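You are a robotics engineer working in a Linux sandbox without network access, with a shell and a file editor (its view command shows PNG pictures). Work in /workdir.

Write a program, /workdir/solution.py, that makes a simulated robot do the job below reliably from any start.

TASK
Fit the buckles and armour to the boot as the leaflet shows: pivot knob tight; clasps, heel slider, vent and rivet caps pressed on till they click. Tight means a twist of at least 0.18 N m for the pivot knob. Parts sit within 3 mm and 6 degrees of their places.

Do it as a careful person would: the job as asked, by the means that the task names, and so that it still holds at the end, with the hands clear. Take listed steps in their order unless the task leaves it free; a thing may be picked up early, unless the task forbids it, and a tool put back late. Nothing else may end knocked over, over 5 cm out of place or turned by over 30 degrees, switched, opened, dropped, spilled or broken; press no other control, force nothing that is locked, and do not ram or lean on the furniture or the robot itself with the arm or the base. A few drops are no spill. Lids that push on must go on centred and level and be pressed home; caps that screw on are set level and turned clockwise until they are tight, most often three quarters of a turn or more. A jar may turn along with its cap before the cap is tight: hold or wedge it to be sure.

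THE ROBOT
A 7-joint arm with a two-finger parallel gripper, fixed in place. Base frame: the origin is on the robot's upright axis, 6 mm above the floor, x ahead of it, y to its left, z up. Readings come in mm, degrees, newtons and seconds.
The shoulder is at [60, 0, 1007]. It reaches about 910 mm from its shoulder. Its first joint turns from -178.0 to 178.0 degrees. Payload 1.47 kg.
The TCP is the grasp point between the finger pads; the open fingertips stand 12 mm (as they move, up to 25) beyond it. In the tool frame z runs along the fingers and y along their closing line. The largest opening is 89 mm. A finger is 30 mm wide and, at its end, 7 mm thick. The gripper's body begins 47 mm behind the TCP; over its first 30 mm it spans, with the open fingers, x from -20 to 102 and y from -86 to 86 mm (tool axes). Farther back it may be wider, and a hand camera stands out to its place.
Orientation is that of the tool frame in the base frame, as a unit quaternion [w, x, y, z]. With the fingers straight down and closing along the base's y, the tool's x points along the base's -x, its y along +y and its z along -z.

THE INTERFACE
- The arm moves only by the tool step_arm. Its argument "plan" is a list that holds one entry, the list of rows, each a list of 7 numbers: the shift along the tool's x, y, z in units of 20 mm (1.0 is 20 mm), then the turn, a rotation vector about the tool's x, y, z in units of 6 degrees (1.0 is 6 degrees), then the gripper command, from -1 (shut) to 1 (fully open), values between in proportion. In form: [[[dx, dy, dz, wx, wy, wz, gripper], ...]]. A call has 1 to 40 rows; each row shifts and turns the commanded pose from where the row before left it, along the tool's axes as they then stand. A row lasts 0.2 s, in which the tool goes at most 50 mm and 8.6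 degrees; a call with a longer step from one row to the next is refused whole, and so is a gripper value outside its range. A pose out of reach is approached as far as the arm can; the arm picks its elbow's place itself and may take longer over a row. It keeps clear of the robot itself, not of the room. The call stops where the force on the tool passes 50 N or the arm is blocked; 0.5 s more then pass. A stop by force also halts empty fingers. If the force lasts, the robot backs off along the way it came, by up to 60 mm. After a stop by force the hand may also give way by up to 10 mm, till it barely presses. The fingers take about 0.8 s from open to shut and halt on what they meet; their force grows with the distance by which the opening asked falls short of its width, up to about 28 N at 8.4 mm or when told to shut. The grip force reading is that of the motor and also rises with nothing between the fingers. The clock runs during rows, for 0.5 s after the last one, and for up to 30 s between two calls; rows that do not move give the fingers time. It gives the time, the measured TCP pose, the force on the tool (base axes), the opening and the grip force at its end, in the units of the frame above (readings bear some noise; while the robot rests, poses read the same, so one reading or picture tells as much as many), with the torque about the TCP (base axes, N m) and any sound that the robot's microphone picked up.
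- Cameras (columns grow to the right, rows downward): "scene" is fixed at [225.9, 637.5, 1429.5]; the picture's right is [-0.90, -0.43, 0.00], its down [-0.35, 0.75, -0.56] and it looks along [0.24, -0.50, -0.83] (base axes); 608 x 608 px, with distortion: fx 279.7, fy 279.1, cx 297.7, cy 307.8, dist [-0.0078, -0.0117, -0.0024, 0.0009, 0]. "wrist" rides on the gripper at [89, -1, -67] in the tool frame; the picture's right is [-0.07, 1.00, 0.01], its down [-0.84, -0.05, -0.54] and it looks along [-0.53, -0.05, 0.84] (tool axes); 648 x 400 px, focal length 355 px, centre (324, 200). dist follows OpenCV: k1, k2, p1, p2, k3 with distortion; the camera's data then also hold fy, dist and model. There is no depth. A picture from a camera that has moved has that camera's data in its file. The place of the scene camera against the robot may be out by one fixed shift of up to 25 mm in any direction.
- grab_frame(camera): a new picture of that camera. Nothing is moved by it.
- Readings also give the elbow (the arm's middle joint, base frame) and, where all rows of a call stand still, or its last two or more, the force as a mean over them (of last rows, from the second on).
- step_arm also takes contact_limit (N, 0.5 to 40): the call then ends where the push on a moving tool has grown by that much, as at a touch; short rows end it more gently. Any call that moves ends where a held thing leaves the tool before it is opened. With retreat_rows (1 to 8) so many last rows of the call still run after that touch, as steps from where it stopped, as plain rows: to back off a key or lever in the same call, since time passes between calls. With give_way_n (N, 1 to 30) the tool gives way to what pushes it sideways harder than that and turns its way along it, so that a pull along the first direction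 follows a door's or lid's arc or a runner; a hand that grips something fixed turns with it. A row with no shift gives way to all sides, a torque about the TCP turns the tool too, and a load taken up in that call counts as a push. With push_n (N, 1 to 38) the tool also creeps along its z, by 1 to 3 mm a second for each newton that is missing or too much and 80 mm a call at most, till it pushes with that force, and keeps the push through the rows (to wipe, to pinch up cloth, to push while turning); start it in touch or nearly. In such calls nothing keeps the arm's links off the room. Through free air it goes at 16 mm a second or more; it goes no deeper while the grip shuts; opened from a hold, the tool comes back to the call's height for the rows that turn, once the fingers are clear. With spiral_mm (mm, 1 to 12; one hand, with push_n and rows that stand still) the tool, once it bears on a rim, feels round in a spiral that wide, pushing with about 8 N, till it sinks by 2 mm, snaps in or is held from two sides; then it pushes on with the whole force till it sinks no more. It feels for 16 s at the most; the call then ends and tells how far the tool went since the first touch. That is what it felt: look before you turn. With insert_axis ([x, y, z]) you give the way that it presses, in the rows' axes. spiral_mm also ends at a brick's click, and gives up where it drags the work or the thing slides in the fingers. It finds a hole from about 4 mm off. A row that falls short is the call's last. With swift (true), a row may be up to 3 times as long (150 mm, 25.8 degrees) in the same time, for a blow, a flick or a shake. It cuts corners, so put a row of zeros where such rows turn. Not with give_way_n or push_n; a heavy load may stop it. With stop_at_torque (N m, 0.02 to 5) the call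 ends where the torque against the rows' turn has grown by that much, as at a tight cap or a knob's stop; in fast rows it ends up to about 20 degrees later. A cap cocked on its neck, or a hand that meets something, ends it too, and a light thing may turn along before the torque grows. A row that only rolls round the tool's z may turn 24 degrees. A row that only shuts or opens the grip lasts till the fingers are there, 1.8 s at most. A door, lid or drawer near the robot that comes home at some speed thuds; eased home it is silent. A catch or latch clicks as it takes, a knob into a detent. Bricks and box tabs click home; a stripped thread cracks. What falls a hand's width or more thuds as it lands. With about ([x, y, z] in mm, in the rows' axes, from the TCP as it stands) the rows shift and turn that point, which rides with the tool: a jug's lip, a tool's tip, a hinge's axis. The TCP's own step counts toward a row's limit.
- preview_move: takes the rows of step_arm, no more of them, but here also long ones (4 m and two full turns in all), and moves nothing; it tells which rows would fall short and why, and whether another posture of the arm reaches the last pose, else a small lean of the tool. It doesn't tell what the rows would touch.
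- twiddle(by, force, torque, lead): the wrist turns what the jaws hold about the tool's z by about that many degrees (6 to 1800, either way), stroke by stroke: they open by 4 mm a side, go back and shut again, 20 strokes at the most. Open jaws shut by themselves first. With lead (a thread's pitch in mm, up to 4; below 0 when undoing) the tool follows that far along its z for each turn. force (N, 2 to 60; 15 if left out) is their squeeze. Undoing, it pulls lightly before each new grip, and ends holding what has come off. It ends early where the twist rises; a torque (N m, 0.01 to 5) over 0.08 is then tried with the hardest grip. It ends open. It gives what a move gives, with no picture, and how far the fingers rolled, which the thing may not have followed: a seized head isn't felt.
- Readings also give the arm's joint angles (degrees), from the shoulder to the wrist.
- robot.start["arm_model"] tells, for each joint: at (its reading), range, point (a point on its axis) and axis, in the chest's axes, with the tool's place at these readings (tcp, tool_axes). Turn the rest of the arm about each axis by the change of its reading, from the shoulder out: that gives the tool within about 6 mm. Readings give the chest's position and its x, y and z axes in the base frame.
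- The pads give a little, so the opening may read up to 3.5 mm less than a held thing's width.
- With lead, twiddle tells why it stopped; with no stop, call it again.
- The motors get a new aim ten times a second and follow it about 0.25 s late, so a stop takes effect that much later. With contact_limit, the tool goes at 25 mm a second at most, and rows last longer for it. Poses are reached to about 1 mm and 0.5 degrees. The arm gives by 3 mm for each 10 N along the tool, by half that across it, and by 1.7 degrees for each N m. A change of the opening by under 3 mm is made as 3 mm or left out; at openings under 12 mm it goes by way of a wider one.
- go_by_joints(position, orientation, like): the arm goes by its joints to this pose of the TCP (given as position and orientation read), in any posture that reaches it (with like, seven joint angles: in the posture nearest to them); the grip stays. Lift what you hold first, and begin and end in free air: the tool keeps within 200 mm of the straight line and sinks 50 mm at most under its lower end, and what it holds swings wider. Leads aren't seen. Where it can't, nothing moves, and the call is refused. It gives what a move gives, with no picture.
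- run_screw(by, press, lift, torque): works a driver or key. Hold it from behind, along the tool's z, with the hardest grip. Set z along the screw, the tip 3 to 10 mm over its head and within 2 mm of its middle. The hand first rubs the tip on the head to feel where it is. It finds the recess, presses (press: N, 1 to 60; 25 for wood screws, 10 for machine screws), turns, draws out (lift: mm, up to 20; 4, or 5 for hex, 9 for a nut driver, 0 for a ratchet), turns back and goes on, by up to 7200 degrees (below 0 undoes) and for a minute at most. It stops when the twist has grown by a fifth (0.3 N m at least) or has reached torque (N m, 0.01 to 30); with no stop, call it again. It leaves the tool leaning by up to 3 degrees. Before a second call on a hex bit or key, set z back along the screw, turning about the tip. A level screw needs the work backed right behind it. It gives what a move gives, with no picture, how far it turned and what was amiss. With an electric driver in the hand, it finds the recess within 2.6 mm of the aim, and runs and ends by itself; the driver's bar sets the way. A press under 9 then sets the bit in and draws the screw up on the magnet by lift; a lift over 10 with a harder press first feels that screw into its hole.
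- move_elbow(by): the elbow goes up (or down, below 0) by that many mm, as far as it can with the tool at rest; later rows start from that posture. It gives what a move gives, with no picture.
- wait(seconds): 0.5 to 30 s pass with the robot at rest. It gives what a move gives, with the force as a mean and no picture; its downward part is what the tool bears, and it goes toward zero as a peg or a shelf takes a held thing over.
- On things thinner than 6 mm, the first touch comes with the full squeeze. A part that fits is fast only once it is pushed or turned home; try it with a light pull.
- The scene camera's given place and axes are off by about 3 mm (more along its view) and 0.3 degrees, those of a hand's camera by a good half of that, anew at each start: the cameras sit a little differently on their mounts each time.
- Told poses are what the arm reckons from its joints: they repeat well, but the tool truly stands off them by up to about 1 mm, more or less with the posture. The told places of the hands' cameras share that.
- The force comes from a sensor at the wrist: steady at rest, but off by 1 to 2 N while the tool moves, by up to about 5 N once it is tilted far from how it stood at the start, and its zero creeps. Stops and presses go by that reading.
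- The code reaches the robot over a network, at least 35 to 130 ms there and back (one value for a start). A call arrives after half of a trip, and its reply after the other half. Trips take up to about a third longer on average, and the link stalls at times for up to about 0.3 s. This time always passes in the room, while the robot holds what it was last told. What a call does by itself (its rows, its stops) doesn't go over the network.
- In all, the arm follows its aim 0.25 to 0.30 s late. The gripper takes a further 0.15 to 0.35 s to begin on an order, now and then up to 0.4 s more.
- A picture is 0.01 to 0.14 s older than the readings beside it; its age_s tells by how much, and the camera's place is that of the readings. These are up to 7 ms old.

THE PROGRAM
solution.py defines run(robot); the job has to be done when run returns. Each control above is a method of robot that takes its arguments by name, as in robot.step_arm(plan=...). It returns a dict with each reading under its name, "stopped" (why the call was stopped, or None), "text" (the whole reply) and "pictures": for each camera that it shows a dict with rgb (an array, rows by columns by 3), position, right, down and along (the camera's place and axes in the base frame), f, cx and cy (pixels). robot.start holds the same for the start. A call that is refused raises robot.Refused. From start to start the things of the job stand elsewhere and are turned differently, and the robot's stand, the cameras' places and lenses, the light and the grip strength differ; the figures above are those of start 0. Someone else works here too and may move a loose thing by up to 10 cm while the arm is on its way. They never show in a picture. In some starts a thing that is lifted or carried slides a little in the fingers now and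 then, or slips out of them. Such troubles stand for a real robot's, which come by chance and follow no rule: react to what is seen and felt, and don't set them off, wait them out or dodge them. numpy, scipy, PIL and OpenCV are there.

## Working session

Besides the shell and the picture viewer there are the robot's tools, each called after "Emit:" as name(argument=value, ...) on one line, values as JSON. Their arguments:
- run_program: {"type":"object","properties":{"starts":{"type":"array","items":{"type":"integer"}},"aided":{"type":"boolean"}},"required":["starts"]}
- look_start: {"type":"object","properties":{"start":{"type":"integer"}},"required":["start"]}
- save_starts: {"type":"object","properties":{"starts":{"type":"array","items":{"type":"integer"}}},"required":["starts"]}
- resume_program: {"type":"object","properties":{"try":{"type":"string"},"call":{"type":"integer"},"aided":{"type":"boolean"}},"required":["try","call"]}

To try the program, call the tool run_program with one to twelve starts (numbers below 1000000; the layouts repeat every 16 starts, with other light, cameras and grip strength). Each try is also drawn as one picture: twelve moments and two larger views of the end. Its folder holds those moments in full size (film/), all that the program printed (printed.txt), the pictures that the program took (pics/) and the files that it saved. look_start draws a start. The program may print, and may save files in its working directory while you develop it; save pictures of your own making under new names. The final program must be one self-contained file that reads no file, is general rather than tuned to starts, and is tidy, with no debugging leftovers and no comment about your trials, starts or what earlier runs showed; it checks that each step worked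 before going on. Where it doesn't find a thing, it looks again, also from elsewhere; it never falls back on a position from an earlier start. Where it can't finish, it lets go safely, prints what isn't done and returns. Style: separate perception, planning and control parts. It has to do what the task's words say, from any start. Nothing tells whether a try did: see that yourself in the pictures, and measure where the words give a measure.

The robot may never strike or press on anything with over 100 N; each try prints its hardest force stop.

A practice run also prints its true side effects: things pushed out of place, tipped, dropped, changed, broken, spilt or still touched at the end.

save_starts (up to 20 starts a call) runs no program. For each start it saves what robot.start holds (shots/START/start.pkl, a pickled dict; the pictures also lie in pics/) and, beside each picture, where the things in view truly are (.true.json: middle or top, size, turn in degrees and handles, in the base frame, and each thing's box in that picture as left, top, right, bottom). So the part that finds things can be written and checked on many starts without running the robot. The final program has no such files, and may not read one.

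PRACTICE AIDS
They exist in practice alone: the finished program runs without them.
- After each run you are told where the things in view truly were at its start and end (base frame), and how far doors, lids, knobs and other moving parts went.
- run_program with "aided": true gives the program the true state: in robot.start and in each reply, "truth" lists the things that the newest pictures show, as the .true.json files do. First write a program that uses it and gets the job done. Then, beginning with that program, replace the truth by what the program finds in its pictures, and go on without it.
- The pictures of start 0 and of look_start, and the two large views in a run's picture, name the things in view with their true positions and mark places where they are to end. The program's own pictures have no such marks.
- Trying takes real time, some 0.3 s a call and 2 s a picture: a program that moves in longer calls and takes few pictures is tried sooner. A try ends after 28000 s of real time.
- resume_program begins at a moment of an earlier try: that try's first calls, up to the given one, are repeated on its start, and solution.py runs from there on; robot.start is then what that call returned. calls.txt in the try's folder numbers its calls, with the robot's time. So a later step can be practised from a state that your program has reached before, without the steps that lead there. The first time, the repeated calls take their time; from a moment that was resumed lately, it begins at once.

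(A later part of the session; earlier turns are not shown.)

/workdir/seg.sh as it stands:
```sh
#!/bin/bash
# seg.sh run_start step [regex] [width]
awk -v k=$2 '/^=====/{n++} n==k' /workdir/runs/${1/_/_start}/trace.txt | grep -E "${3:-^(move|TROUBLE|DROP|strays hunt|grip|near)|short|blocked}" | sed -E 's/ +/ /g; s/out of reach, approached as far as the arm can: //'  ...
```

```bash
cd /workdir && cat src/d_plan.py
```

```text
# ======================================================================================
# Planning
# ======================================================================================

GRASP_TILTS = (0, -12, 12, -22, 22, -30, 30, 38, 45, 52, 58)
ALL_TILTS = np.arange(-180, 180, 2)
CAN_LAY = (ALL_TILTS >= -60) & (ALL_TILTS < 80)
# The vertical in the tool frame, as the hand goes through all tilts sideways and forwards.
TILTED_UPS = np.array([[-turn(*(tilt * axis))[2] for tilt in ALL_TILTS] for axis in np.eye(3)[:2]])
ENOUGH_ROOM = 14.0


def azimuth(point):
    return bearing(point - SHOULDER)


def radius(point):
    return float(norm((point - SHOULDER) * FLAT))


def wrist_ring_distance(local):
    """From points in the tool frame to the ring on which the middle of the wrist lies."""
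    return np.hypot(norm(local[..., :2]) - WRIST_ASIDE, local[..., 2] + WRIST_BEHIND)


def stretch(pose):
    return float(wrist_ring_distance(pose.inverse()(SHOULDER)))


def reachable(pose):
    return WRIST_REACH[0] < stretch(pose) < WRIST_REACH[1]


def within_reach(pose):
    """The pose, swung about the TCP and at last shifted by as much as the arm needs."""
    away = heading(azimuth(pose.p)) * np.sign(stretch(pose) - np.mean(WRIST_REACH))
    for _ in range(200):
        if reachable(pose):
            break
        if pose.R[:, 2] @ away < 0.85:
            pose = Pose(pose.p, turn(*np.cross(away, UP)) @ pose.R)
        else:
            pose = pose.shifted(-3.0 * away)
    return pose


def wrist_setting(pose):
    """The hand's swing from the vertical and its roll, both against the arm's own plane."""
    R = turn(z=-azimuth(pose.p)) @ pose.R
    swing = swing_between(-UP, R[:, 2])
    return swing, bearing(R[:, 0] @ turn(*swing))


def strain(pose):
    """How awkward a pose is for the arm: a far roll, or a swing that straightens the wrist."""
    swing, roll = wrist_setting(pose)
    straight = np.clip((radius(pose.p) - 250) / 12, 0, 60)
    return 0.01 * abs(roll) + 0.08 * max(0.0, abs(roll) - 140) + 0.1 * max(0.0, -swing[1] - straight)


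def way_through(start, last_joint, goals, step):
    """Poses along straight lines, rolling the way that keeps the last joint off its stops."""
    way = []
    swing0, roll0 = wrist_setting(start)
    roll0 = wrap(roll0 + last_joint) - last_joint
    for end in goals:
        swing1, roll1 = wrist_setting(end)
        nearest = roll0 + wrap(roll1 - roll0)
        if abs(nearest) < 190 or abs(nearest - roll0) < 20:
            roll1 = nearest
        angle = norm(swing1 - swing0) + abs(roll1 - roll0 + wrap(azimuth(end.p) - azimuth(start.p)))
        count = int(max(norm(end.p - start.p) / step, angle / 7.5)) + 1
        for t in np.arange(1, count + 1) / count:
            p = start.p + t * (end.p - start.p)
            swing, roll = swing0 + t * (swing1 - swing0), roll0 + t * (roll1 - roll0)
            way.append(Pose(p, turn(z=azimuth(p)) @ turn(*swing) @ hand_axes(roll)))
        start, swing0, roll0 = end, swing1, roll1
    return way


def ready_pose(direction):
    return Pose(SHOULDER + 420 * heading(direction) + 30 * UP, hand_axes(direction, 10))


def looking_at(point, axes, distance, mount):
    """The hand's pose that has the point in the middle of the wrist camera's picture."""
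    return Pose(point - axes @ mount([0.0, 0.0, distance]), axes)


def solid_points(outline, bottom, top):
    """Points on the top and the walls of an upright block."""
    outline = np.float32(outline)
    rim = np.vstack([np.linspace(a, b, int(norm(b - a) / 5) + 1, endpoint=False)
                     for a, b in zip(outline, np.roll(outline, -1, axis=0))])
    cells = grid(*(np.arange(low, high, 8.0) for low, high in zip(outline.min(0), outline.max(0))))
    lid = [cell for cell in cells if cv2.pointPolygonTest(outline, tuple(cell), False) > 0]
    return np.vstack([at_height(lid, top)] + [at_height(rim, z) for z in np.arange(top, bottom, -10.0)])


def clearance(pose, opening, points):
    """The distance from the hand and the wrist to the nearest of the points, up to 30 mm."""
    local = pose.inverse()(points)
    wrist = np.min(wrist_ring_distance(local) - WRIST_RADIUS, initial=30.0)
    local = local[(abs(local - [24, 0, -110]) < [120, 116, 170]).all(1)]
    boxes = hand_boxes(opening)
    outside = abs(local[:, None] - boxes.mean(1)) - abs(boxes[:, 1] - boxes[:, 0]) / 2
    return float(np.min(norm(np.maximum(outside, 0)) + np.minimum(outside.max(-1), 0), initial=wrist))


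def lowest_tip(pose, opening):
    return float(pose(tip_corners(opening))[:, 2].min())


def body_depth(up):
    """How far the hand's body or the wrist reaches under the TCP; up is in the tool frame."""
    wrist = WRIST_BEHIND * up[..., 2] + WRIST_ASIDE * norm(up[..., :2]) + WRIST_RADIUS
    return np.maximum(-(up @ HAND_CORNERS.T).min(-1), wrist)


class Bench:
    """What is known of the table: the boot, the leaflet, the strap rest and the parts."""

    def __init__(self, boot):
        self.boot = boot
        self.fixture = boot.place(np.vstack([PINS] + [solid_points(*block) for block in FIXTURE]))
        self.leaflet = np.zeros((0, 3))
        self.rest = np.zeros((0, 3))
        self.loose = []
        self.fitted = []
        self.shunned = []        # poses that have gone wrong, each with how far to keep from it
        self.misses = []         # places to which the hand has come in vain
        self.disturbed = False   # whether a part that is only laid on may have been knocked
        self.travel_height = boot.table + 152.0 * boot.scale + 50.0

    def obstacles(self, over, without=None):
        """Points on everything that stands higher than a level."""
        loose = [part for part in self.loose if (part.score > 0.55 or part in self.known(part.kind))
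                 and not (without and part.overlaps(without))]
        points = np.vstack([self.fixture, self.leaflet, self.rest] + [part.points for part in loose + self.fitted])
        return points[points[:, 2] > over + 2]

    def hides(self, eye, point):
        """Whether the boot, what is on it or the leaflet stands between the eye and a point."""
        ray = (eye - point) / (eye - point)[2]
        for outline, _, top in FIXTURE:
            rise = self.boot.table + (top - 12) * self.boot.scale - point[2]
            if rise > 0 and self.boot.depth_in(outline, point + rise * ray) > 3:
                return True
        for part in self.fitted:
            rise = part.centre[2] - point[2]
            if rise > 30 and part.covers(point + rise * ray):
                return True
        crossing = point + (self.leaflet[:, 2:] - point[2]) * ray
        return bool((norm(crossing - self.leaflet) < 10).any())

    def allows(self, pose):
        """Whether the hand can stand so, clear of the arm's base and short of the table's end."""
        return (reachable(pose) and radius(pose.p) > 250
                and (self.boot.pose.inverse() @ pose)(HAND_CORNERS)[:, 0].max() < 535
                and all(norm(pose.p - other.p) > far or pose.angle_to(other) > 9 + far / 5
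                        for other, far in self.shunned))

    def can_lie(self, part):
        """Whether a part can be where it seems: on something, in nothing, and not often missed there."""
        x, y, z = self.boot.local(part.centre)
        floors = [0.0] + [top for outline, top in ((BOOT_FLANK, SEAT - 8), (HOLDER_POST, HOLDER_TOP))
                          if self.boot.depth_in(outline, part.centre) > -12]
        buried = any(bottom <= z < top - 3 and self.boot.depth_in(outline, part.centre) > 5
                     for outline, bottom, top in FIXTURE)
        return (-720 < x < 580 and -310 < y < 340 and any(0 < z - floor < 55 for floor in floors) and not buried
                and sum(norm(place - part.centre) < 20 for place in self.misses) < 6)

    def is_raised(self, part):
        return self.boot.local(part.centre)[2] > HOLDER_TOP

    def is_new(self, part):
        """Whether a stray can be where it seems, and isn't a part or a boss that is known."""
        others = self.fitted + [other for kind in KINDS for other in self.known(kind) if other.score > 0.45]
        if any(may_be(part, other) for other in others):
            return False
        on_pin = norm(self.boot.pins - part.centre).min() < 16 and any(map(part.covers, self.boot.pins))
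        return self.can_lie(part) and part.corners[:, 2].min() > self.boot.table - 6 and not (
            on_pin and part.kind is CAP and not self.fitted[-1].covers(part.centre))

    def note(self, view, parts):
        """Takes newly seen parts into the list and gives those that can be real."""
        parts = [part for part in parts if self.can_lie(part) and not self.hides(view.camera.p, part.centre)
                 and not any(other.astray and other.overlaps(part) for other in self.loose)]
        self.loose = best_apart(self.loose + parts)
        return parts

    def note_rest(self):
        """The strap rest lies under the straps, across them."""
        cells = grid(span(38, 7.5), span(30, 7.5), [0]) * self.boot.scale
        straps = [strap for strap in self.known(STRAP) if strap.pose.p[2] > self.boot.table + 5]
        self.rest = np.vstack([self.rest] + [strap.pose(cells) for strap in straps])

    def forget(self, part):
        self.loose = [other for other in self.loose if not other.overlaps(part)]

    def forget_shown(self, view, centre, reach):
        """Forgets the parts near a point that a new view would show whole."""
        self.loose = [part for part in self.loose
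                      if part.astray or norm(part.centre - centre) > reach or not view.sees(part.corners).all()
                      or any(self.hides(view.camera.p, corner) for corner in part.corners[::3])]

    def update(self, part):
        self.forget(part)
        self.loose.append(part)

    def wanted(self, kind):
        return sum(k is kind for k, _ in STEPS) - sum(part.kind is kind for part in self.fitted)

    def known(self, kind):
        """The likeliest loose parts of a kind, as many as are still to be fitted."""
        parts = [part for part in self.loose if part.kind is kind]
        return sorted(parts, key=lambda part: -part.astray - part.score)[:self.wanted(kind)]

    def missing(self, kinds):
        return [kind for kind in kinds if sum(p.score > 0.45 for p in self.known(kind)) < self.wanted(kind)]

    def bare_pins(self):
        return [n for n, pin in enumerate(self.boot.pins) if not any(part.covers(pin) for part in self.fitted)]

    def exposed(self):
        """The fitted parts that are only laid on, with nothing over them."""
        return [part for part in self.fitted if part.kind.fastening == "laid" and not any(
            other.centre[2] > part.centre[2] + 1 and any(map(part.covers, other.points))
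            for other in self.fitted + self.loose)]

    def undone(self):
        return [(kind, place) for kind, place in STEPS
                if all(norm(part.pose.p - self.seat(place).p) > 1 for part in self.fitted)]

    def seat(self, place):
        return self.boot.pose @ Pose(place.p * self.boot.scale, place.R)

    def way_up(self, pose, held=None):
        """Poses from the given one back along the fingers, then up till the boot can be passed."""
        up = pose.R[2]
        depth = max(30.0, body_depth(up), -(held.corners @ up).min() if held else 0.0)
        top = self.travel_height + depth - 30.0
        if pose.p[2] > top - 10.0:
            return [pose]
        way = [pose @ Pose([0.0, 0.0, -back]) for back in (20.0, 45.0)]
        heights = np.arange(top, way[-1].p[2], -30.0)[::-1]
        return [within_reach(p) for p in way + [way[-1].at_height(z) for z in heights]]


def viewpoint(bench, points, height, mount, taken, side):
    """An easy pose that shows the points nearly from the given side, and not as views taken did."""
    middle = points.mean(0)
    options = []
    for yaw, tilt, aside in product(span(150, 50), range(0, 70, 8), span(0.3, 0.3)):
        axes = hand_axes(azimuth(middle) + yaw, tilt)
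        ray, eye = unit(axes @ mount.R @ [aside, -0.18, 1.0]), axes @ mount.p
        pose = Pose(middle - eye - ray * (middle[2] - eye[2] - height) / ray[2], axes)
        if bench.allows(pose):
            slant = np.degrees(np.arccos(np.clip(-ray @ unit(side), -1, 1)))
            repeats = sum(norm(unit(middle - view.camera.p) - ray) < 0.35 for view in taken)
            options.append((0.004 * slant ** 2 + 2 * strain(pose) + abs(aside) + 12 * repeats, pose))
    best, least = None, np.inf
    for cost, pose in sorted(options, key=lambda option: option[0]):
        if cost < least and clearance(pose, FULL_OPENING, bench.leaflet) > 25:
            cost += 30 * np.mean([bench.hides(pose(mount.p), point) for point in points])
            if cost < least:
                best, least = pose, cost
    return best


@dataclass(frozen=True)
class Grasp:
    """A way to take a part."""

    yaw: float           # the part's axis that the fingers lie along
    along: float         # how far along it from the middle they take the part
    width: float
    spare: float         # by this much they open wider
    tips: float = 1.0    # how far over the part's underside they end
    skew: float = 0.0    # their turn against that axis
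    tilt: float = 0.0
    lean: float = 0.0    # sideways, so that one finger stands higher
    doubt: float = 0.0

    @property
    def opening(self):
        return min(self.width + self.spare, FULL_OPENING)

    def spot(self, part):
        """The point of the part's underside at which it is taken."""
        frame = part.box[0]
        offset = self.along * heading(frame.yaw + self.yaw)
        return frame.p + offset - offset @ part.normal / part.normal[2] * UP

    def pose(self, part, tips):
        """The hand's pose with the fingers' lowest corner that far over the part's underside."""
        yaw = part.box[0].yaw + self.yaw + self.skew
        axes = turn(*(self.lean * heading(yaw))) @ hand_axes(yaw, self.tilt)
        corner = -np.sign(self.tilt) * FINGER_HALF_WIDTH
        back = corner * max(0.0, 1 - abs(self.tilt) / 45) ** 2 * heading(yaw)
        dip = (self.opening / 2 + FINGER_THICKNESS) * abs(np.sin(np.radians(self.lean)))
        spot = self.spot(part) + back + (tips + dip) * UP
        return Pose(spot - axes @ [corner, 0.0, fingertip(self.width)], axes)

    def holding(self, part, hand):
        """The part in the tool frame, as the flat pads have turned it."""
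        held, pivot = part.moved(hand.inverse()), hand.inverse()(self.spot(part))
        across = held.pose.R[1]
        face = np.eye(3)[abs(across).argmax()]
        normal = held.pose.R @ unit(across * (face if part.kind.shape.period or face[2] else FLAT))
        return held.moved(Pose(pivot, turn(*swing_between(normal, [0.0, 1.0, 0.0]))) @ Pose(-pivot))


def fitting_grasps(part):
    """Upright grasps in which a part can go straight to its seat."""
    kind, shape = part.kind, part.kind.shape
    yaws = (0, 180) if shape.period else range(0, 360, 15)
    along, width, tips = np.array([kind.grip_x - shape.centre[0], shape.size[1], kind.grip_z]) * part.scale
    return [Grasp(yaw, along * heading(yaw)[0], width, spare, tips) for yaw, spare in product(yaws, (18.0, 9.0))]


def holds(part):
    """Upright grasps of all sorts: across a part or along it, off its middle, askew."""
    length, width, _ = part.box[1]
    if not part.kind.shape.period and part.pose.upper_side[2]:
        return [Grasp(yaw, share * width, width, 0.0) for yaw, share in product(range(0, 360, 15), span(0.15, 0.15))]
    widest = -part.kind.shape.centre[0] * part.scale
    across = [Grasp(yaw, along * heading(yaw)[0], (width + 20 * abs(heading(skew)[1])) / heading(skew)[0], 0.0, skew=skew)
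              for yaw, skew, along in product((0, 180), span(30, 15),
                                              [widest] if part.kind is GUARD else span(0.3, 0.3) * length)]
    lengthwise = [Grasp(yaw, share * width, abs(heading(skew)[:2]) @ [length, width], 0.0, skew=skew, doubt=1.0)
                  for yaw, skew, share in product((90, 270), span(15, 15), span(0.3, 0.3))]
    return [hold for hold in across + lengthwise if hold.width < FULL_OPENING - 8]


def moving_grasps(part):
    """Any grasp that will do to move a part to a better place, or to turn it over."""
    grasps = []
    for hold, tilt, spare, side in product(holds(part), GRASP_TILTS, (16.0, 8.0), (0, -1, 1)):
        rise = np.clip(0.8 * part.box[1][2] - 4.5, 0, 8)
        lean = side * np.degrees(np.arcsin(rise / (hold.width + spare / 2 + FINGER_THICKNESS)))
        doubt = hold.doubt + 0.2 * abs(hold.skew) + 0.1 * abs(tilt) + 0.15 * abs(hold.along) + 2 * abs(side)
        grasp = replace(hold, spare=spare, tilt=tilt, lean=lean)
        if not side or 3 < abs(lean) < 20:
            pose = grasp.pose(part, grasp.tips)
            doubt += 20 * abs(pose.R[:, 1] @ part.normal)
            if part.pose.tilt > 40:
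                doubt += 0.6 * laying(grasp.holding(part, pose), grasp.opening)[1]
            grasps.append(replace(grasp, doubt=doubt))
    return grasps


def dragging_grasps(part):
    """Ways to set the shut fingertips on a part, slanting, to draw it into the open."""
    return [Grasp(yaw, share * abs(heading(yaw) @ part.box[1]), 0.0, 0.0, skew=skew, tilt=tilt,
                  doubt=10 * share + 0.05 * abs(tilt))
            for yaw, share, skew, tilt in product(range(0, 360, 90), (0.0, 0.2, 0.35), range(0, 360, 30),
                                                  (-30, 30, 45, 58))]


def best_grasp(bench, part, grasps, least):
    """The grasp that keeps best clear of everything, or None if none keeps the least distance."""
    points = bench.obstacles(part.box[0].p[2], without=part)
    points = points[norm((points - part.centre) * FLAT) < 400]
    best, best_merit = None, -np.inf
    for grasp in sorted(grasps, key=lambda g: g.doubt):
        pose = grasp.pose(part, 1.0)
        ease = 0.25 * grasp.spare - grasp.doubt - strain(pose)
        if ease + ENOUGH_ROOM < best_merit or not bench.allows(pose):
            continue
        room = min(clearance(pose, grasp.opening, points), ENOUGH_ROOM)
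        if room >= least and ease + room > best_merit and all(
                clearance(above, grasp.opening, points) >= least for above in bench.way_up(pose)):
            best, best_merit = grasp, ease + room
    return best


def squared_up(held):
    """A part in an upright grasp, level and centred between the pads."""
    yaw = 0 if held.pose.R[0, 0] > 0 or not held.kind.shape.period else 180
    return replace(held, pose=Pose(held.pose.p * [1, 0, 1], hand_axes(yaw).T))


def toppling(held, ups):
    """For each tilt of the hand, how badly a held part is likely to end up when it is let go."""
    height = -(ups @ (held.corners - held.centre).T).min(1)
    downhill = np.argmin([np.roll(height, 1), height - 1e-6, np.roll(height, -1)], axis=0) - 1
    rest = (np.arange(len(height)) + downhill) % len(height)
    for _ in range(7):
        rest = rest[rest]
    tilt = np.degrees(np.arccos(np.clip(ups[rest] @ held.pose.R[:, 2], -1, 1)))
    amiss = tilt ** 2 / 90 + 1.5 * (height[rest] - height.min())
    scattered = np.mean([np.roll(amiss, k) for k in range(-5, 6)], axis=0)
    return scattered + 0.4 * abs(wrap(ALL_TILTS - ALL_TILTS[rest]))


def laying(held, opening):
    """The hand's pose that lays a held part at the origin most nearly upright, and what is amiss."""
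    ups = np.vstack([held.pose.R[:, 2], *TILTED_UPS[:, CAN_LAY]])
    amiss = np.hstack([0.0] + [3 + toppling(held, circle)[CAN_LAY] for circle in TILTED_UPS])
    part, tips = (-(ups @ points.T).min(1) for points in (held.corners, tip_corners(opening)))
    height = np.maximum.reduce([part, tips, body_depth(ups) + 4])
    amiss += height - part + 3 * (height - np.maximum(part, tips))
    up = ups[amiss.argmin()]
    ahead = unit(np.cross(up, [0.0, 1.0, 0.0]))
    axes = np.array([ahead, np.cross(up, ahead), up])
    return Pose(at_height(-axes @ held.centre, height[amiss.argmin()]), axes), amiss.min()


def free_spot(bench, hand, held, opening):
    """The hand's pose that lays a held part where it can be taken again with room to spare."""
    points = bench.obstacles(bench.boot.table)
    spots = bench.boot.pose(grid(np.arange(-500, 360, 15), np.arange(-190, 150, 15), [0]))
    room = cKDTree(points[:, :2]).query(spots[:, :2])[0] - held.kind.shape.size[0] / 2
    tall = cKDTree(points[points[:, 2] > bench.boot.table + 40, :2]).query(spots[:, :2])[0]
    reach = norm((spots - SHOULDER) * FLAT)
    merit = (np.minimum(room, 35) + np.minimum(tall, 105) - 0.05 * norm(spots - hand.p)
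             - 0.5 * np.maximum(0, abs(reach - 530) - 140) - 100 * (room < 8))
    lying, amiss = laying(held, opening)

    def is_free(pose):
        return bench.allows(pose) and all(clearance(p, opening, points) > 8 for p in [pose] + bench.way_up(pose))

    # A part that needs another turn has to be taken from the opposite side next.
    for sides, spot in product([(0, 180), (0,)] if amiss > 60 else [(0,)], spots[np.argsort(-merit)[:200]]):
        yaw = hand.yaw + azimuth(spot) - azimuth(hand.p)
        for spin in sorted(span(180, 30), key=lambda s: 0.03 * abs(s) + strain(level(spot, yaw + s) @ lying)):
            if all(is_free(level(spot, yaw + spin + side) @ lying) for side in sides):
                return level(spot, yaw + spin) @ lying
    return None


def low_way(bench, start, last_joint, end, held, opening):
    """The lowest clear way for a held part, as a leg up and a leg down; None if there is none."""
    points = bench.obstacles(bench.boot.table)
    tree = cKDTree(points)

    def is_free(pose):
        return (bench.allows(pose) and abs(wrist_setting(pose)[1]) < 160 and clearance(pose, opening, points) > 8
                and tree.query(pose(held.points))[0].min() > 8
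                and min(pose(held.corners)[:, 2].min(), lowest_tip(pose, opening)) > bench.boot.table + 24)

    up, down = bench.way_up(start, held), bench.way_up(end, held)
    for k in range(1, min(len(up), len(down)) - 2):
        if all(map(is_free, way_through(up[k], last_joint, [down[k]], 12.0))):
            return up[:k + 1], down[k:0:-1]
    return None


def turned_seat(bench, held, seat, opening):
    """Of the turns in which a held part fits its seat, the one that suits the hand best."""
    points = bench.obstacles(seat.p[2])
    points = points[norm((points - seat.p) * FLAT) > 5]

    def merit(option):
        hand = option @ held.pose.inverse()
        return min(clearance(hand, opening, points), ENOUGH_ROOM) - 3 * strain(hand)

    return max((seat @ level([0, 0, 0], yaw) for yaw in np.arange(0, 360, held.kind.shape.period or 15)), key=merit)
```

```bash
cd /workdir && ./seg.sh 032_5 4 '.' 200 | grep -B16 'does not go over' ; ./seg.sh 032_8 7 'TROUBLE|grip |strays|move fetch|settled|DROP|drop' 200 | head -30
```

```text
#307 set_opening/follow 1 [720.6, 94.8, 776.0] F [-0.2, 0.0, -0.2] w 25.6 27.6 [14, 52, -9, 72, 8, 57, 84] 
grip -0.03 27.6 tips 1.0
#308 go/follow 7 [720.5, 95.1, 956.6] F [0.1, 0.2, -0.6] w 25.6 28.1 [14, 44, -11, 56, 7, 81, 85] 
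#309 go/follow 25 [382.2, 504.5, 955.4] F [0.0, 0.0, -0.2] w 25.6 27.7 [42, 27, 20, 84, -10, 70, 18] 
#310 line_up/travel 0 [382.4, 503.5, 956.1] F [-0.1, -0.2, -0.4] w 25.6 28.3 [58, 26, 0, 85, 0, 70, 11] 
#311 go/follow 1 [382.5, 503.4, 948.8] F [-0.1, 0.4, 0.0] w 25.6 27.8 [58, 26, 0, 86, 0, 69, 11] 
#312 pic 89
hover 0.62 [-0.13 0. 26.02] 6.76 T [0.2 0.6 7.4] tilt 1
drift [-0.08 0.2 ] 4
#313 go/follow 2 [400.2, 521.0, 937.5] F [-0.2, 0.0, -0.6] w 25.6 28.1 [57, 32, 0, 78, 0, 70, 11] 
#314 feel/follow 36 {'contact_limit': 6.0} [399.9, 521.0, 916.6] F [-0.4, 0.3, 0.5] w 25.6 27.7 [57, 32, 0, 81, 0, 67, 11] stopped in row 26: touch
gap [-0.28 0.17 -9.86]
#315 set_on/push 3 {'push_n': 10.0, 'spiral_mm': 3} [399.7, 521.9, 913.1] F [-0.7, 0.0, 0.3] w 25.6 27.7 [57, 33, 0, 80, 0, 68, 11] the tool went since the first touch: [-0.2, 0.8, -3.2] | stopped in 
gap [ 0.22 -0.6 -6.36]
#316 set_on/push 3 {'push_n': 10.0, 'spiral_mm': 3} [400.2, 521.6, 913.2] F [-3.8, 1.0, 6.4] w 25.6 27.7 [56, 33, 2, 80, -1, 68, 11] the tool went since the first touch: [0.5, -0.2, -0.2]
gap [ 0.36 -0.04 -6.46]
TROUBLE buckle frame: it does not go over its pins
move fetch [clasp 0.72 t0 [-179, -91, 8] T d1.1 t0] y180+0 t-30 l15 a0 w18 c10 9s
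grip 1.81 27.7 tips 2.9
DROP rising [-184. -120. 206.]
TROUBLE buckle clasp: DROP
strays hunt [-184. -120. 56.] [clasp 0.50 t9 [-329, -118, 21] A] [clasp 0.50 t10 [-64, -88, 22] A T d15.6 t0] [clasp 0.43 t92 [-80, -58, 11] A T d2.9 t90] 10s
strays examine [-329. -118. 21.] 3s
strays examine [-64. -88. 22.] 3s
strays examine [-80. -58. 11.] [clasp 0.49 t91 [-105, -21, 154] A] 4s
settled [clasp 0.23 t128 [-105, -21, 150] A]
strays examine [-105. -21. 150.] 3s
strays hunt [-105. -21. 56.] [clasp 0.70 t38 [-262, -9, 108] A] [clasp 0.42 t96 [-194, -11, 155] A] 10s
strays examine [-262. -9. 108.] 4s
strays examine [-194. -11. 155.] 3s
strays hunt [-170. 60. 60.] [clasp 0.44 t126 [-106, 5, 160] A] [clasp 0.43 t83 [-209, 8, 163] A] 8s
strays examine [-106. 5. 160.] 3s
strays examine [-209. 8. 163.] 4s
strays hunt [-170. -130. 60.] [clasp 0.49 t8 [-327, -118, 22] A] 8s
strays examine [-327. -118. 22.] 3s
strays hunt [ 40. -70. 60.] 9s
strays hunt [20. 90. 60.] 6s
strays hunt [-430. 20. 60.] [clasp 0.44 t5 [-346, -103, 20] A] 8s
strays examine [-346. -103. 20.] 3s
strays hunt [230. 0. 60.] 6s
strays hunt [-430. -150. 60.] 7s
strays hunt [210. 130. 60.] [clasp 0.43 t173 [126, 38, 138] A] 7s
strays examine [126. 38. 138.] 2s
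strays hunt [ 220. -160. 60.] 5s
strays hunt [-560. -40. 60.] 6s
strays hunt [380. -0. 60.] 7s
move fetch [clasp 0.72 t0 [-58, -86, 8] T d1.7 t0] y180+15 t45 l0 a-16 w24 c13 4s
```

```bash
cd /workdir && cat src/b_shapes.py src/c1_view.py src/c2_boot.py
```

```text
# ======================================================================================
# Shapes: the kit at its drawing size, and the hand
# ======================================================================================

# The boot's frame lies on the table under the pivot stud, x towards the sole, y to the heel.
SEAT, HOLDER_TOP = 122.0, 86.0
BUCKLE_ROWS = (-218.0, -165.0, -112.0)
PINS = np.array([[x, y, 132.4] for x in BUCKLE_ROWS for y in (42, 14)] + [
    [-40, 0, 138.6], [0, 0, 146.4], [66, 42, 128.6], [66, 18, 128.6],
    [60, -55, 127.5], [60, -73, 127.5], [67, -122, 139.2], [67, -162, 139.2]])
KNOB_LEAD, KNOB_THREAD = 1.0, 6.0
RIB_PITCH, SLOT_PITCH = 4.03, 5.0
PIN_RADIUS, PIN_FLAT, PIN_BEVEL = 3.0, 2.1, 1.2
BOOT_OUTLINE = [(-265, -66), (-110, -54), (-30, -61), (3, -84), (25, -128), (40, -180), (55, -207),
                (103, -219), (110, -205), (109, -12), (122, -11), (122, 76), (88, 77), (84, 70),
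                (40, 67), (0, 58), (-45, 58), (-165, 78), (-250, 84)]
BOOT_CROWN = [(-263, -46), (-110, -38), (-30, -40), (12, -64), (38, -108), (52, -165), (62, -185),
              (100, -190), (109, -185), (109, -12), (122, -11), (122, 62), (88, 62), (84, 52),
              (40, 48), (0, 40), (-45, 40), (-165, 64), (-251, 68)]
TOE_PROP = [(18, -165), (95, -165), (95, -105), (18, -105)]
HOLDER_POST = [(-322, -15), (-262, -15), (-256, 26), (-322, 26)]
HOLDER_FOOT = [(-328, -43), (-272, -43), (-272, 52), (-328, 52)]
BOOT_FLANK = np.mean([BOOT_OUTLINE, BOOT_CROWN], axis=0)
FIXTURE = ((BOOT_CROWN, 19, 20), (BOOT_FLANK, 20, 38), (BOOT_OUTLINE, 37, 88), (BOOT_FLANK, 88, 106),
           (BOOT_CROWN, 106, 119), (HOLDER_POST, 0, HOLDER_TOP), (HOLDER_FOOT, 0, 12), (TOE_PROP, 0, 14))


def disc(radius, x=0.0, corners=24):
    return np.array([[x, 0.0] + radius * heading(360.0 * k / corners)[:2] for k in range(corners)])


def oblong(length, width, cut=0.0, x=0.0, y=0.0):
    """A rectangle's outline, anticlockwise, with its corners cut off."""
    a, b = length / 2, width / 2
    half = [(a, b - cut), (a - cut, b), (cut - a, b), (-a, b - cut)] if cut else [(a, b), (-a, b)]
    return np.vstack([half, np.negative(half)]) + [x, y]


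def prism(outline, height):
    return [at_height(outline, 0.0), at_height(outline, height)]


def bevelled(length, width, cut, shoulder, height, bevel):
    top = oblong(length - 2 * bevel, width - 2 * bevel, cut - 0.5 * bevel)
    return prism(oblong(length, width, cut), shoulder) + [at_height(top, height)]


def turned(*profile):
    return [at_height(disc(radius), z) for radius, z in profile]


def holes(xs, top=None, radius=3.2):
    """Holes in the underside, which may go through to a top face."""
    rims = [disc(radius, x, 12) for x in xs]
    return [at_height(rim[::-1], 0) for rim in rims] + [at_height(rim, top) for rim in rims if top]


def slotted(rings, count, length, marks=(), **looks):
    """A shape with a row of slots across its top."""
    xs, top = span(count // 2 * SLOT_PITCH, SLOT_PITCH), rings[-1][0, 2] + 0.3
    return Shape(rings, [at_height(oblong(2, length, x=x), top) for x in xs] + list(marks), slots=xs, **looks)


@dataclass(eq=False)
class Shape:
    """A convex solid lofted through rings, lying on z = 0, with dark marks on top and below."""

    rings: list
    marks: list = field(default_factory=list)
    period: float = 180.0    # the turn after which it looks the same; zero if it is round
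    slots: tuple = ()        # where along x a row of like marks lies on its top
    shiny: bool = False      # only the face that is turned up stands out
    matt: bool = False       # only the silhouette stands out

    @cached_property
    def corners(self):
        return np.vstack(self.rings)

    @cached_property
    def size(self):
        return np.ptp(self.corners, axis=0)

    @cached_property
    def centre(self):
        return self.corners.min(0) + self.size / 2

    @cached_property
    def plain(self):
        return replace(self, marks=[], slots=())

    @cached_property
    def edges(self):
        """Points on the edges, their directions, both faces' normals, and flags: sharp, mark."""
        rings = np.array(self.rings)
        ahead = np.roll(rings, -1, axis=1)
        sides = unit(np.cross(ahead[:-1] - rings[:-1], rings[1:] - rings[:-1]))
        lid = np.broadcast_to(unit(rings[-1].mean(0) - rings[0].mean(0)), rings[:1].shape)
        faces = np.concatenate([-lid, sides, lid])
        lines = []
        for i, k in np.ndindex(rings.shape[:2]):
            sharp = faces[i, k] @ faces[i + 1, k] < 0.8 and not self.matt
            lines.append((rings[i, k], ahead[i, k], faces[i, k], faces[i + 1, k], sharp, False))
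            if i:
                lines.append((rings[i - 1, k], rings[i, k], faces[i, k - 1], faces[i, k], False, False))
        for mark in self.marks:
            facing = UP if mark[0, 2] else -UP
            lines += [(a, b, facing, facing, True, True) for a, b in zip(mark, np.roll(mark, -1, axis=0))
                      if len(mark) > 4 or norm(b - a) > 3]
        rows = []
        for a, b, *rest in lines:
            count = max(1, round(norm(b - a) / 2.0))
            rows += [(a + (b - a) * (k + 0.5) / count, unit(b - a), *rest) for k in range(count)]
        return [np.array(column) for column in zip(*rows)]

    def from_above(self, up):
        """Which edge points make its outline, and which its marks, with that side up."""
        _, _, face_a, face_b, _, mark = self.edges
        return (face_a @ up > 0.1) != (face_b @ up > 0.1), mark & (face_a @ up > 0.1)


def mirrored(half):
    return np.array(half + [(x, -y) for x, y in half[::-1] if y])


@dataclass(eq=False)
class Kind:
    """A sort of part: how it looks, where it is gripped and how it is fastened."""

    name: str
    shape: Shape
    colour: str
    fastening: str = "laid"    # laid, pressed or screwed
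    grip_x: float = 0.0        # where along the part the fingers take it
    grip_z: float = 1.2        # how far over its underside the fingertips end
    slack: float = 3.0         # nearer than this over its seat, it is on its pins
    levels: tuple = (0.0,)     # the heights over the table at which it is kept
    soft: bool = False         # it buckles in a hard grip
    reversible: bool = False   # both faces are alike

    @property
    def attitudes(self):
        """The ways in which it can lie."""
        on_side = [turn(x=90), turn(x=-90)][:int(self.shape.period // 180)]
        on_end = [turn(y=90)] if self.shape.size[0] < 60 else []
        return [turn()] + ([] if self.reversible else [turn(x=180)]) + on_side + on_end


STRAP_OUTLINE = mirrored([(49, 5.2), (44.5, 9), (-37.3, 9), (-48, 5)])
GUARD_OUTLINE = mirrored([(27.2, 0), (22, 16), (8.3, 25.7), (-8.3, 25.7), (-52.2, 10.9), (-57, 0)])
CLASP_RINGS = [at_height(oblong(50 - 2 * inset, 16.8 - 2 * inset, 2.3 - inset / 3), z)
               for inset, z in ((0.9, 0), (0, 0.2), (0, 13.3), (2.5, 16))]
GUARD_STRIPES = [level([-29.1, 13.6 * side, 9.2], 18.2 * side)(at_height(oblong(36, 2), 0)) for side in (1, -1)]

STRAP = Kind("ratchet strap", Shape(prism(STRAP_OUTLINE, 5), holes([38], 5), 360), "grey",
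             grip_x=16.0, grip_z=0.8, slack=3.5, levels=(12.0, 0.0))
FRAME = Kind("buckle frame", Shape(prism(oblong(57.8, 24.9), 11), holes([-14, 14], 5, 3.0)), "red", slack=2.5)
CLASP = Kind("buckle clasp", slotted(CLASP_RINGS, 7, 10, shiny=True), "grey", "pressed", grip_z=7.0)
PAD = Kind("ankle pad", Shape(prism(disc(24, corners=48), 7.8), holes([0], 7.4), 0, matt=True), "yellow",
           grip_z=0.5, slack=18.0, soft=True, reversible=True)
GUARD = Kind("ankle guard", Shape(prism(GUARD_OUTLINE, 9), holes([-40, 0], 9) + GUARD_STRIPES, 360), "white",
             slack=5.0)
KNOB = Kind("pivot knob", Shape(turned((13.4, 0), (13.4, 11.5), (7.3, 14)),
                                [at_height(disc(7.3)[::-1], 14)] + holes([0]), 0), "black", "screwed",
            grip_z=3.5, slack=9.0)
VENT = Kind("air vent", slotted(bevelled(38, 26, 5, 9.2, 13, 3), 5, 14, holes([-9, 9])), "white", "pressed")
HEEL = Kind("heel slider", Shape(bevelled(46, 30, 5, 9, 14, 3.5), holes([-12, 12])), "red", "pressed")
TOE = Kind("toe slider", Shape(prism(oblong(72, 27, 7), 11), holes([-20, 20], 10.5)), "white",
           slack=10.0, reversible=True)
CAP = Kind("rivet cap", Shape(turned((7.7, 0), (7.7, 9), (4.5, 11.3)), holes([0]), 0), "black", "pressed")
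KINDS = (STRAP, FRAME, CLASP, PAD, GUARD, KNOB, VENT, HEEL, TOE, CAP)

# The leaflet's steps: each part with its place on the boot.
STEPS = (
    *[(STRAP, level([x, -24, SEAT], 90)) for x in BUCKLE_ROWS],
    *[(FRAME, level([x, 28, SEAT + 5], 90)) for x in BUCKLE_ROWS],
    *[(CLASP, level([x, 28, SEAT + 10], 90)) for x in BUCKLE_ROWS],
    (PAD, level([0, 0, SEAT])),
    (GUARD, level([0, 0, SEAT + 8])),
    (KNOB, level([0, 0, SEAT + 17])),
    (VENT, level([60, -64, SEAT], 90)),
    (HEEL, level([66, 30, SEAT], 90)),
    (TOE, level([67, -142, SEAT], 90)),
    *[(CAP, level([67, y, SEAT + 11])) for y in (-162, -122)],
)

SHOULDER = np.array([60.0, 0.0, 1007.0])
WRIST_BEHIND, WRIST_ASIDE = 247.0, 76.0    # from the TCP to the middle of the wrist
WRIST_REACH = (240.0, 636.0)               # from the shoulder to the middle of the wrist
WRIST_RADIUS = 60.0
FULL_OPENING = 88.8
FINGER_HALF_WIDTH, FINGER_THICKNESS = 15.0, 7.0


def fingertip(opening):
    """How far the fingertips stand beyond the TCP; they swing on links of 55 mm."""
    return np.sqrt(55.0 ** 2 - (opening / 2 - 9.0) ** 2) - 30.0


def tip_corners(opening):
    half = opening / 2 + FINGER_THICKNESS
    return grid([-FINGER_HALF_WIDTH, FINGER_HALF_WIDTH], [-half, half], [fingertip(opening)])


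def finger_outlines(opening):
    """Corners of the space that each finger hides from the wrist camera, in the tool frame."""
    half, tip = opening / 2, fingertip(opening)
    section = np.vstack([grid([-16, 16], [half - 0.5, half + 8], [tip + 0.5]),
                         grid([-16, 16], [half - 0.5, half + 16], [tip - 12, tip - 70])])
    return [section, section * [1, -1, 1]]


def hand_boxes(opening):
    """The hand as boxes in the tool frame, each given by two opposite corners."""
    half, tip = opening / 2, fingertip(opening)
    knuckle = 57.0 + 0.65 * half
    finger = np.array([[[-15, half, tip - 20], [15, half + 9, tip]],
                       [[-17, half, tip - 65], [17, half + 15, tip - 20]]])
    body = [[[-18, -half - 32, -50], [18, half + 32, tip - 55]],
            [[-21, -knuckle, -105], [21, knuckle, -47]],
            [[-40, -57, -260], [40, 57, -78]],
            [[-66, -48, -135], [-30, 48, -80]],
            [[30, -10, -135], [75, 10, -85]],
            [[66, -26, -108], [114, 26, -58]]]
    return np.vstack([finger, finger * [1, -1, 1], body])


HAND_CORNERS = np.vstack([grid(*box.T) for box in hand_boxes(FULL_OPENING) if box[:, 2].max() < -46])


# ======================================================================================
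# Perception: pictures
# ======================================================================================


def sample(image, pixels):
    """The image's values at any array of pixel places, zero outside it."""
    flat = np.clip(pixels.reshape(-1, 2), -100, 4000).astype(np.float32)
    count = len(flat)
    rows = np.pad(flat, ((0, 512 - count % 512), (0, 0))).reshape(-1, 512, 2)
    values = cv2.remap(image, rows, None, cv2.INTER_LINEAR)
    values = values.reshape((-1,) + image.shape[2:])[:count]
    return values.reshape(pixels.shape[:-1] + image.shape[2:])


def blur(image, sigma):
    return cv2.GaussianBlur(image, (0, 0), sigma)


def slopes(image):
    return (cv2.Scharr(image, cv2.CV_32F, 1, 0, scale=1 / 32),
            cv2.Scharr(image, cv2.CV_32F, 0, 1, scale=1 / 32))


def peaks(score, apart, least, most):
    """Rows and columns of the highest local maxima."""
    top = cv2.dilate(score, np.ones((2 * apart + 1,) * 2, np.uint8))
    rows, columns = np.nonzero((score >= top) & (score > least))
    order = np.argsort(-score[rows, columns])[:most]
    return rows[order], columns[order]


def told_camera(picture):
    axes = np.column_stack([picture["right"], picture["down"], picture["along"]])
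    return Pose(picture["position"], Rotation.from_matrix(axes).as_matrix())


class View:
    """A picture with its camera and, for the wrist camera, the hand's pose and opening."""

    def __init__(self, picture, tool=None, opening=None, correction=Pose()):
        self.picture = picture
        self.rgb = np.asarray(picture["rgb"], np.float32)
        self.focal = float(picture["f"])
        self.middle = np.array([picture["cx"], picture["cy"]], float)
        self.told = told_camera(picture)
        self.camera = self.told @ correction
        self.tool, self.opening = tool, opening
        self._gradients = {}

    @cached_property
    def halved(self):
        """The view with pixels twice as large, for things close by."""
        rgb = cv2.resize(self.rgb, None, fx=0.5, fy=0.5, interpolation=cv2.INTER_AREA)
        cx, cy = (self.middle - 0.5) / 2
        picture = dict(self.picture, rgb=rgb, f=self.focal / 2, cx=cx, cy=cy)
        return View(picture, self.tool, self.opening, self.told.inverse() @ self.camera)

    def project(self, points):
        local = (points - self.camera.p) @ self.camera.R
        return self.middle + self.focal * local[..., :2] / np.maximum(local[..., 2:], 1.0)

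    def rays(self, pixels):
        return at_height((pixels - self.middle) / self.focal, 1.0) @ self.camera.R.T

    def on_plane(self, pixels, z):
        rays = self.rays(pixels)
        return self.camera.p + rays * (z - self.camera.p[2]) / np.minimum(rays[..., 2:], -0.05)

    def pixel_size(self, point):
        return float((point - self.camera.p) @ self.camera.R[:, 2]) / self.focal

    @cached_property
    def tone(self):
        """Logarithmic colours, in which a contrast is the same in light and in shade."""
        return np.log(self.rgb + 20.0)

    def gradient(self, sigma):
        """The colours' slopes against the brightness around."""
        if sigma not in self._gradients:
            around = blur(self.rgb, 3.0) + 20.0
            self._gradients[sigma] = [slope / around for slope in slopes(blur(self.rgb, sigma))]
        return self._gradients[sigma]

    @cached_property
    def clear(self):
        """One where the picture shows the room, zero at its rim and on the fingers."""
        mask = np.zeros(self.rgb.shape[:2], np.float32)
        mask[3:-3, 3:-3] = 1.0
        if self.tool is not None:
            for corners in finger_outlines(self.opening):
                hull = cv2.convexHull(self.project(self.tool(corners)).astype(np.float32))
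                cv2.fillConvexPoly(mask, np.round(hull).astype(np.int32), 0.0)
        return mask

    def sees(self, points):
        return sample(self.clear, self.project(points)) > 0.99

    def plan(self, z, centre=None, reach=420.0, step=1.0):
        """The picture as seen from straight above on a level plane: places, tones, validity."""
        rows, columns = self.rgb.shape[:2]
        if centre is None:
            centre = self.on_plane(self.middle, z)
        corners = self.on_plane(grid([0, columns], [0, rows]), z)
        low = np.maximum(corners.min(0), centre - reach)
        high = np.maximum(np.minimum(corners.max(0), centre + reach), low + 8 * step)
        xs, ys = (np.arange(low[i], high[i], step) for i in (0, 1))
        places = at_height(np.stack(np.meshgrid(xs, ys), -1), z)
        pixels = self.project(places)
        smooth = blur(self.tone, np.clip(0.4 * step / max(self.pixel_size(centre), 0.1), 0.3, 3))
        return places, sample(smooth, pixels), sample(self.clear, pixels) > 0.99


# ======================================================================================
# Perception: the boot
# ======================================================================================


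def dark_places(scene):
    """Where the fixed camera shows something large and dark within reach, best first."""
    z = SHOULDER[2] - 190.0
    axis = span(1000, 10)
    places = at_height(np.stack(np.meshgrid(axis, axis), -1) + SHOULDER[:2], z)
    seen = scene.sees(places)
    bright = sample(scene.rgb, scene.project(places)).max(-1)
    if not seen.any():
        return []
    dark = (seen & (bright < 0.5 * np.median(bright[seen]))).astype(np.float32)
    distance = norm((places - SHOULDER) * FLAT)
    score = (blur(dark, 6) - blur(dark, 18)) * ((distance > 400) & (distance < 780))
    return list(places[peaks(score, 20, 0.1, 4)])


def bright_dots(view, z):
    """Places on a level plane of small bright spots with dark surroundings."""
    places, tone, valid = view.plan(z)
    grey = tone.mean(-1)
    gx, gy = slopes(blur(grey, 2.0))
    (xx, xy), yy = slopes(gx), slopes(gy)[1]
    roundness = -(xx + yy) / 2 - np.hypot((xx - yy) / 2, xy)
    valid = cv2.erode(valid.astype(np.uint8), np.ones((9, 9), np.uint8)) > 0
    if not valid.any():
        return np.zeros((0, 3))
    around = cv2.morphologyEx(blur(grey, 1.0), cv2.MORPH_OPEN, np.ones((11, 11), np.uint8))
    dark = cv2.dilate(around, np.ones((9, 9), np.uint8)) < np.percentile(grey[valid], 85) - 0.2
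    return places[peaks(roundness * (dark & valid), 5, 0.006, 60)]


def match_pins(view, z):
    """Recognises the boot by its pattern of pins; gives their pixels by pin number."""
    dots = bright_dots(view, z)
    if len(dots) < 7:
        return {}
    seen, model = dots[:, :2] @ [1, 1j], PINS[:, :2] @ [1, 1j]
    tree = cKDTree(dots[:, :2])
    first, second = np.nonzero(~np.eye(len(seen), dtype=bool))
    best, best_score = {}, 5.5
    for i, j in combinations(range(len(model)), 2):
        if abs(model[j] - model[i]) < 100:
            continue
        factor = (seen[second] - seen[first]) / (model[j] - model[i])
        keep = (abs(factor) > 0.75) & (abs(factor) < 1.3)
        if not keep.any():
            continue
        placed = seen[first[keep], None] + factor[keep, None] * (model - model[i])
        miss, index = tree.query(np.stack([placed.real, placed.imag], -1))
        score = np.clip(1 - (miss / 6.0) ** 2, 0, None).sum(1)
        k = score.argmax()
        if score[k] > best_score:
            best_score = score[k]
            best = {int(n): view.project(dots[index[k, n]]) for n in np.nonzero(miss[k] < 6)[0]}
    return best


def measure_pin(view, top, scale, reach):
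    """The pixel of a pin's top near where it is expected, or None.

    A head with free shades on its flat, its bevel and its shank is slid over the picture.
    """
    size = view.pixel_size(top)
    around = top + grid([-5, 5], [-5, 5], [0])
    if size <= 0 or not view.sees(around).all():
        return None
    middle = view.project(top)
    pixels = middle + grid(*[span(6 * scale / size, 1)] * 2)
    flat, bevel = (view.on_plane(pixels, top[2] - d)[:, :2] - top[:2] for d in (0, PIN_BEVEL * scale))
    keep = norm(bevel) < PIN_RADIUS * scale + max(1.3, 2.5 * size)
    pixels, flat, bevel = pixels[keep], flat[keep], bevel[keep]
    run = bevel - flat
    depth = np.clip(-(bevel * run).sum(1) / np.maximum((run * run).sum(1), 1e-9), 0, 5)

    def within(offsets, radius):
        return 0.5 + 0.5 * np.tanh((radius * scale - norm(offsets)) / (0.8 * size))

    on_flat = within(flat, PIN_FLAT)
    on_head = np.maximum(on_flat, within(bevel, PIN_RADIUS))
    on_shank = np.maximum(within(bevel + depth[:, None] * run, PIN_RADIUS) - on_head, 0)
    angle = np.arctan2(flat[:, 1], flat[:, 0])
    waves = [np.ones(len(angle))] + [f(k * angle) for k in (1, 2) for f in (np.cos, np.sin)]
    shades = [waves[0], on_flat, on_shank + 1e-6] + [(on_head - on_flat) * w for w in waves]
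    basis = np.linalg.qr(np.column_stack(shades))[0]
    grey = blur(view.tone.mean(-1), 0.5)
    shift = np.zeros(2)
    for limit, step in ((reach / size, 0.6), (0.6, 0.1)):
        shifts = shift + grid(*[span(limit, step)] * 2)
        patches = sample(grey, pixels + shifts[:, None]).astype(float)
        patches -= patches.mean(1, keepdims=True)
        contrast = patches @ on_flat / on_flat.sum()
        explained = ((patches @ basis) ** 2).sum(1) / ((patches ** 2).sum(1) + 0.002 * len(pixels))
        explained *= contrast > 0.08
        shift = shifts[explained.argmax()]
    return middle + shift if explained.max() > 0.7 else None


@dataclass
class Boot:
    """The boot's frame and the size of the whole kit against its drawing."""

    pose: Pose
    scale: float

    def place(self, points):
        return self.pose(np.asarray(points, float) * self.scale)

    def local(self, points):
        return self.pose.inverse()(points) / self.scale

    def depth_in(self, outline, point):
        """How far a point lies inside an outline of the drawing, seen from above."""
        return cv2.pointPolygonTest(np.float32(outline), tuple(self.local(point)[:2]), True)

    @property
    def pins(self):
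        return self.place(PINS)

    @property
    def table(self):
        return float(self.pose.p[2])

    def measure(self, view, reach, numbers=range(len(PINS))):
        found = {n: measure_pin(view, self.pins[n], self.scale, reach) for n in numbers}
        return {n: pixel for n, pixel in found.items() if pixel is not None}


def rough_boot(view, pins, z):
    """The boot from one picture, were its pins at the height z."""
    numbers = list(pins)
    seen = view.on_plane(np.array(list(pins.values())), z)[:, :2] @ [1, 1j]
    model = np.column_stack([PINS[numbers, :2] @ [1, 1j], np.ones(len(numbers))])
    factor, origin = np.linalg.lstsq(model, seen, rcond=None)[0]
    foot = z - abs(factor) * PINS[numbers, 2].mean()
    return Boot(level([origin.real, origin.imag, foot], np.angle(factor, deg=True)), abs(factor))


def adjust_boot(boot, sightings):
    """Fits the boot and the wrist camera's mounting error to pins seen in several views."""
    def unpack(x):
        return Boot(boot.pose @ level(x[:3], x[3]), boot.scale + x[4] / 100), small_move(x[5:11])

    def misses(x):
        guess, correction = unpack(x)
        found = []
        for (view, pins), sway in zip(sightings, x[11:].reshape(-1, 3)):
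            view.camera = (view.told @ correction).shifted(sway)
            found.append(view.project(guess.pins[list(pins)]) - list(pins.values()))
        return np.vstack(found)

    sightings = [(view, pins) for view, pins in sightings if pins]
    spread = np.r_[[200.0] * 5, [1.7] * 3, [0.2] * 3, [0.2] * 3 * len(sightings)]
    fit = least_squares(lambda x: np.r_[misses(x).ravel() / 0.3, x / spread],
                        np.zeros(len(spread)), loss="soft_l1", f_scale=2.0)
    error = float(np.median(norm(misses(fit.x))))
    boot, correction = unpack(fit.x)
    for view, _ in sightings:
        view.camera = view.told @ correction
    return boot, correction, error
```

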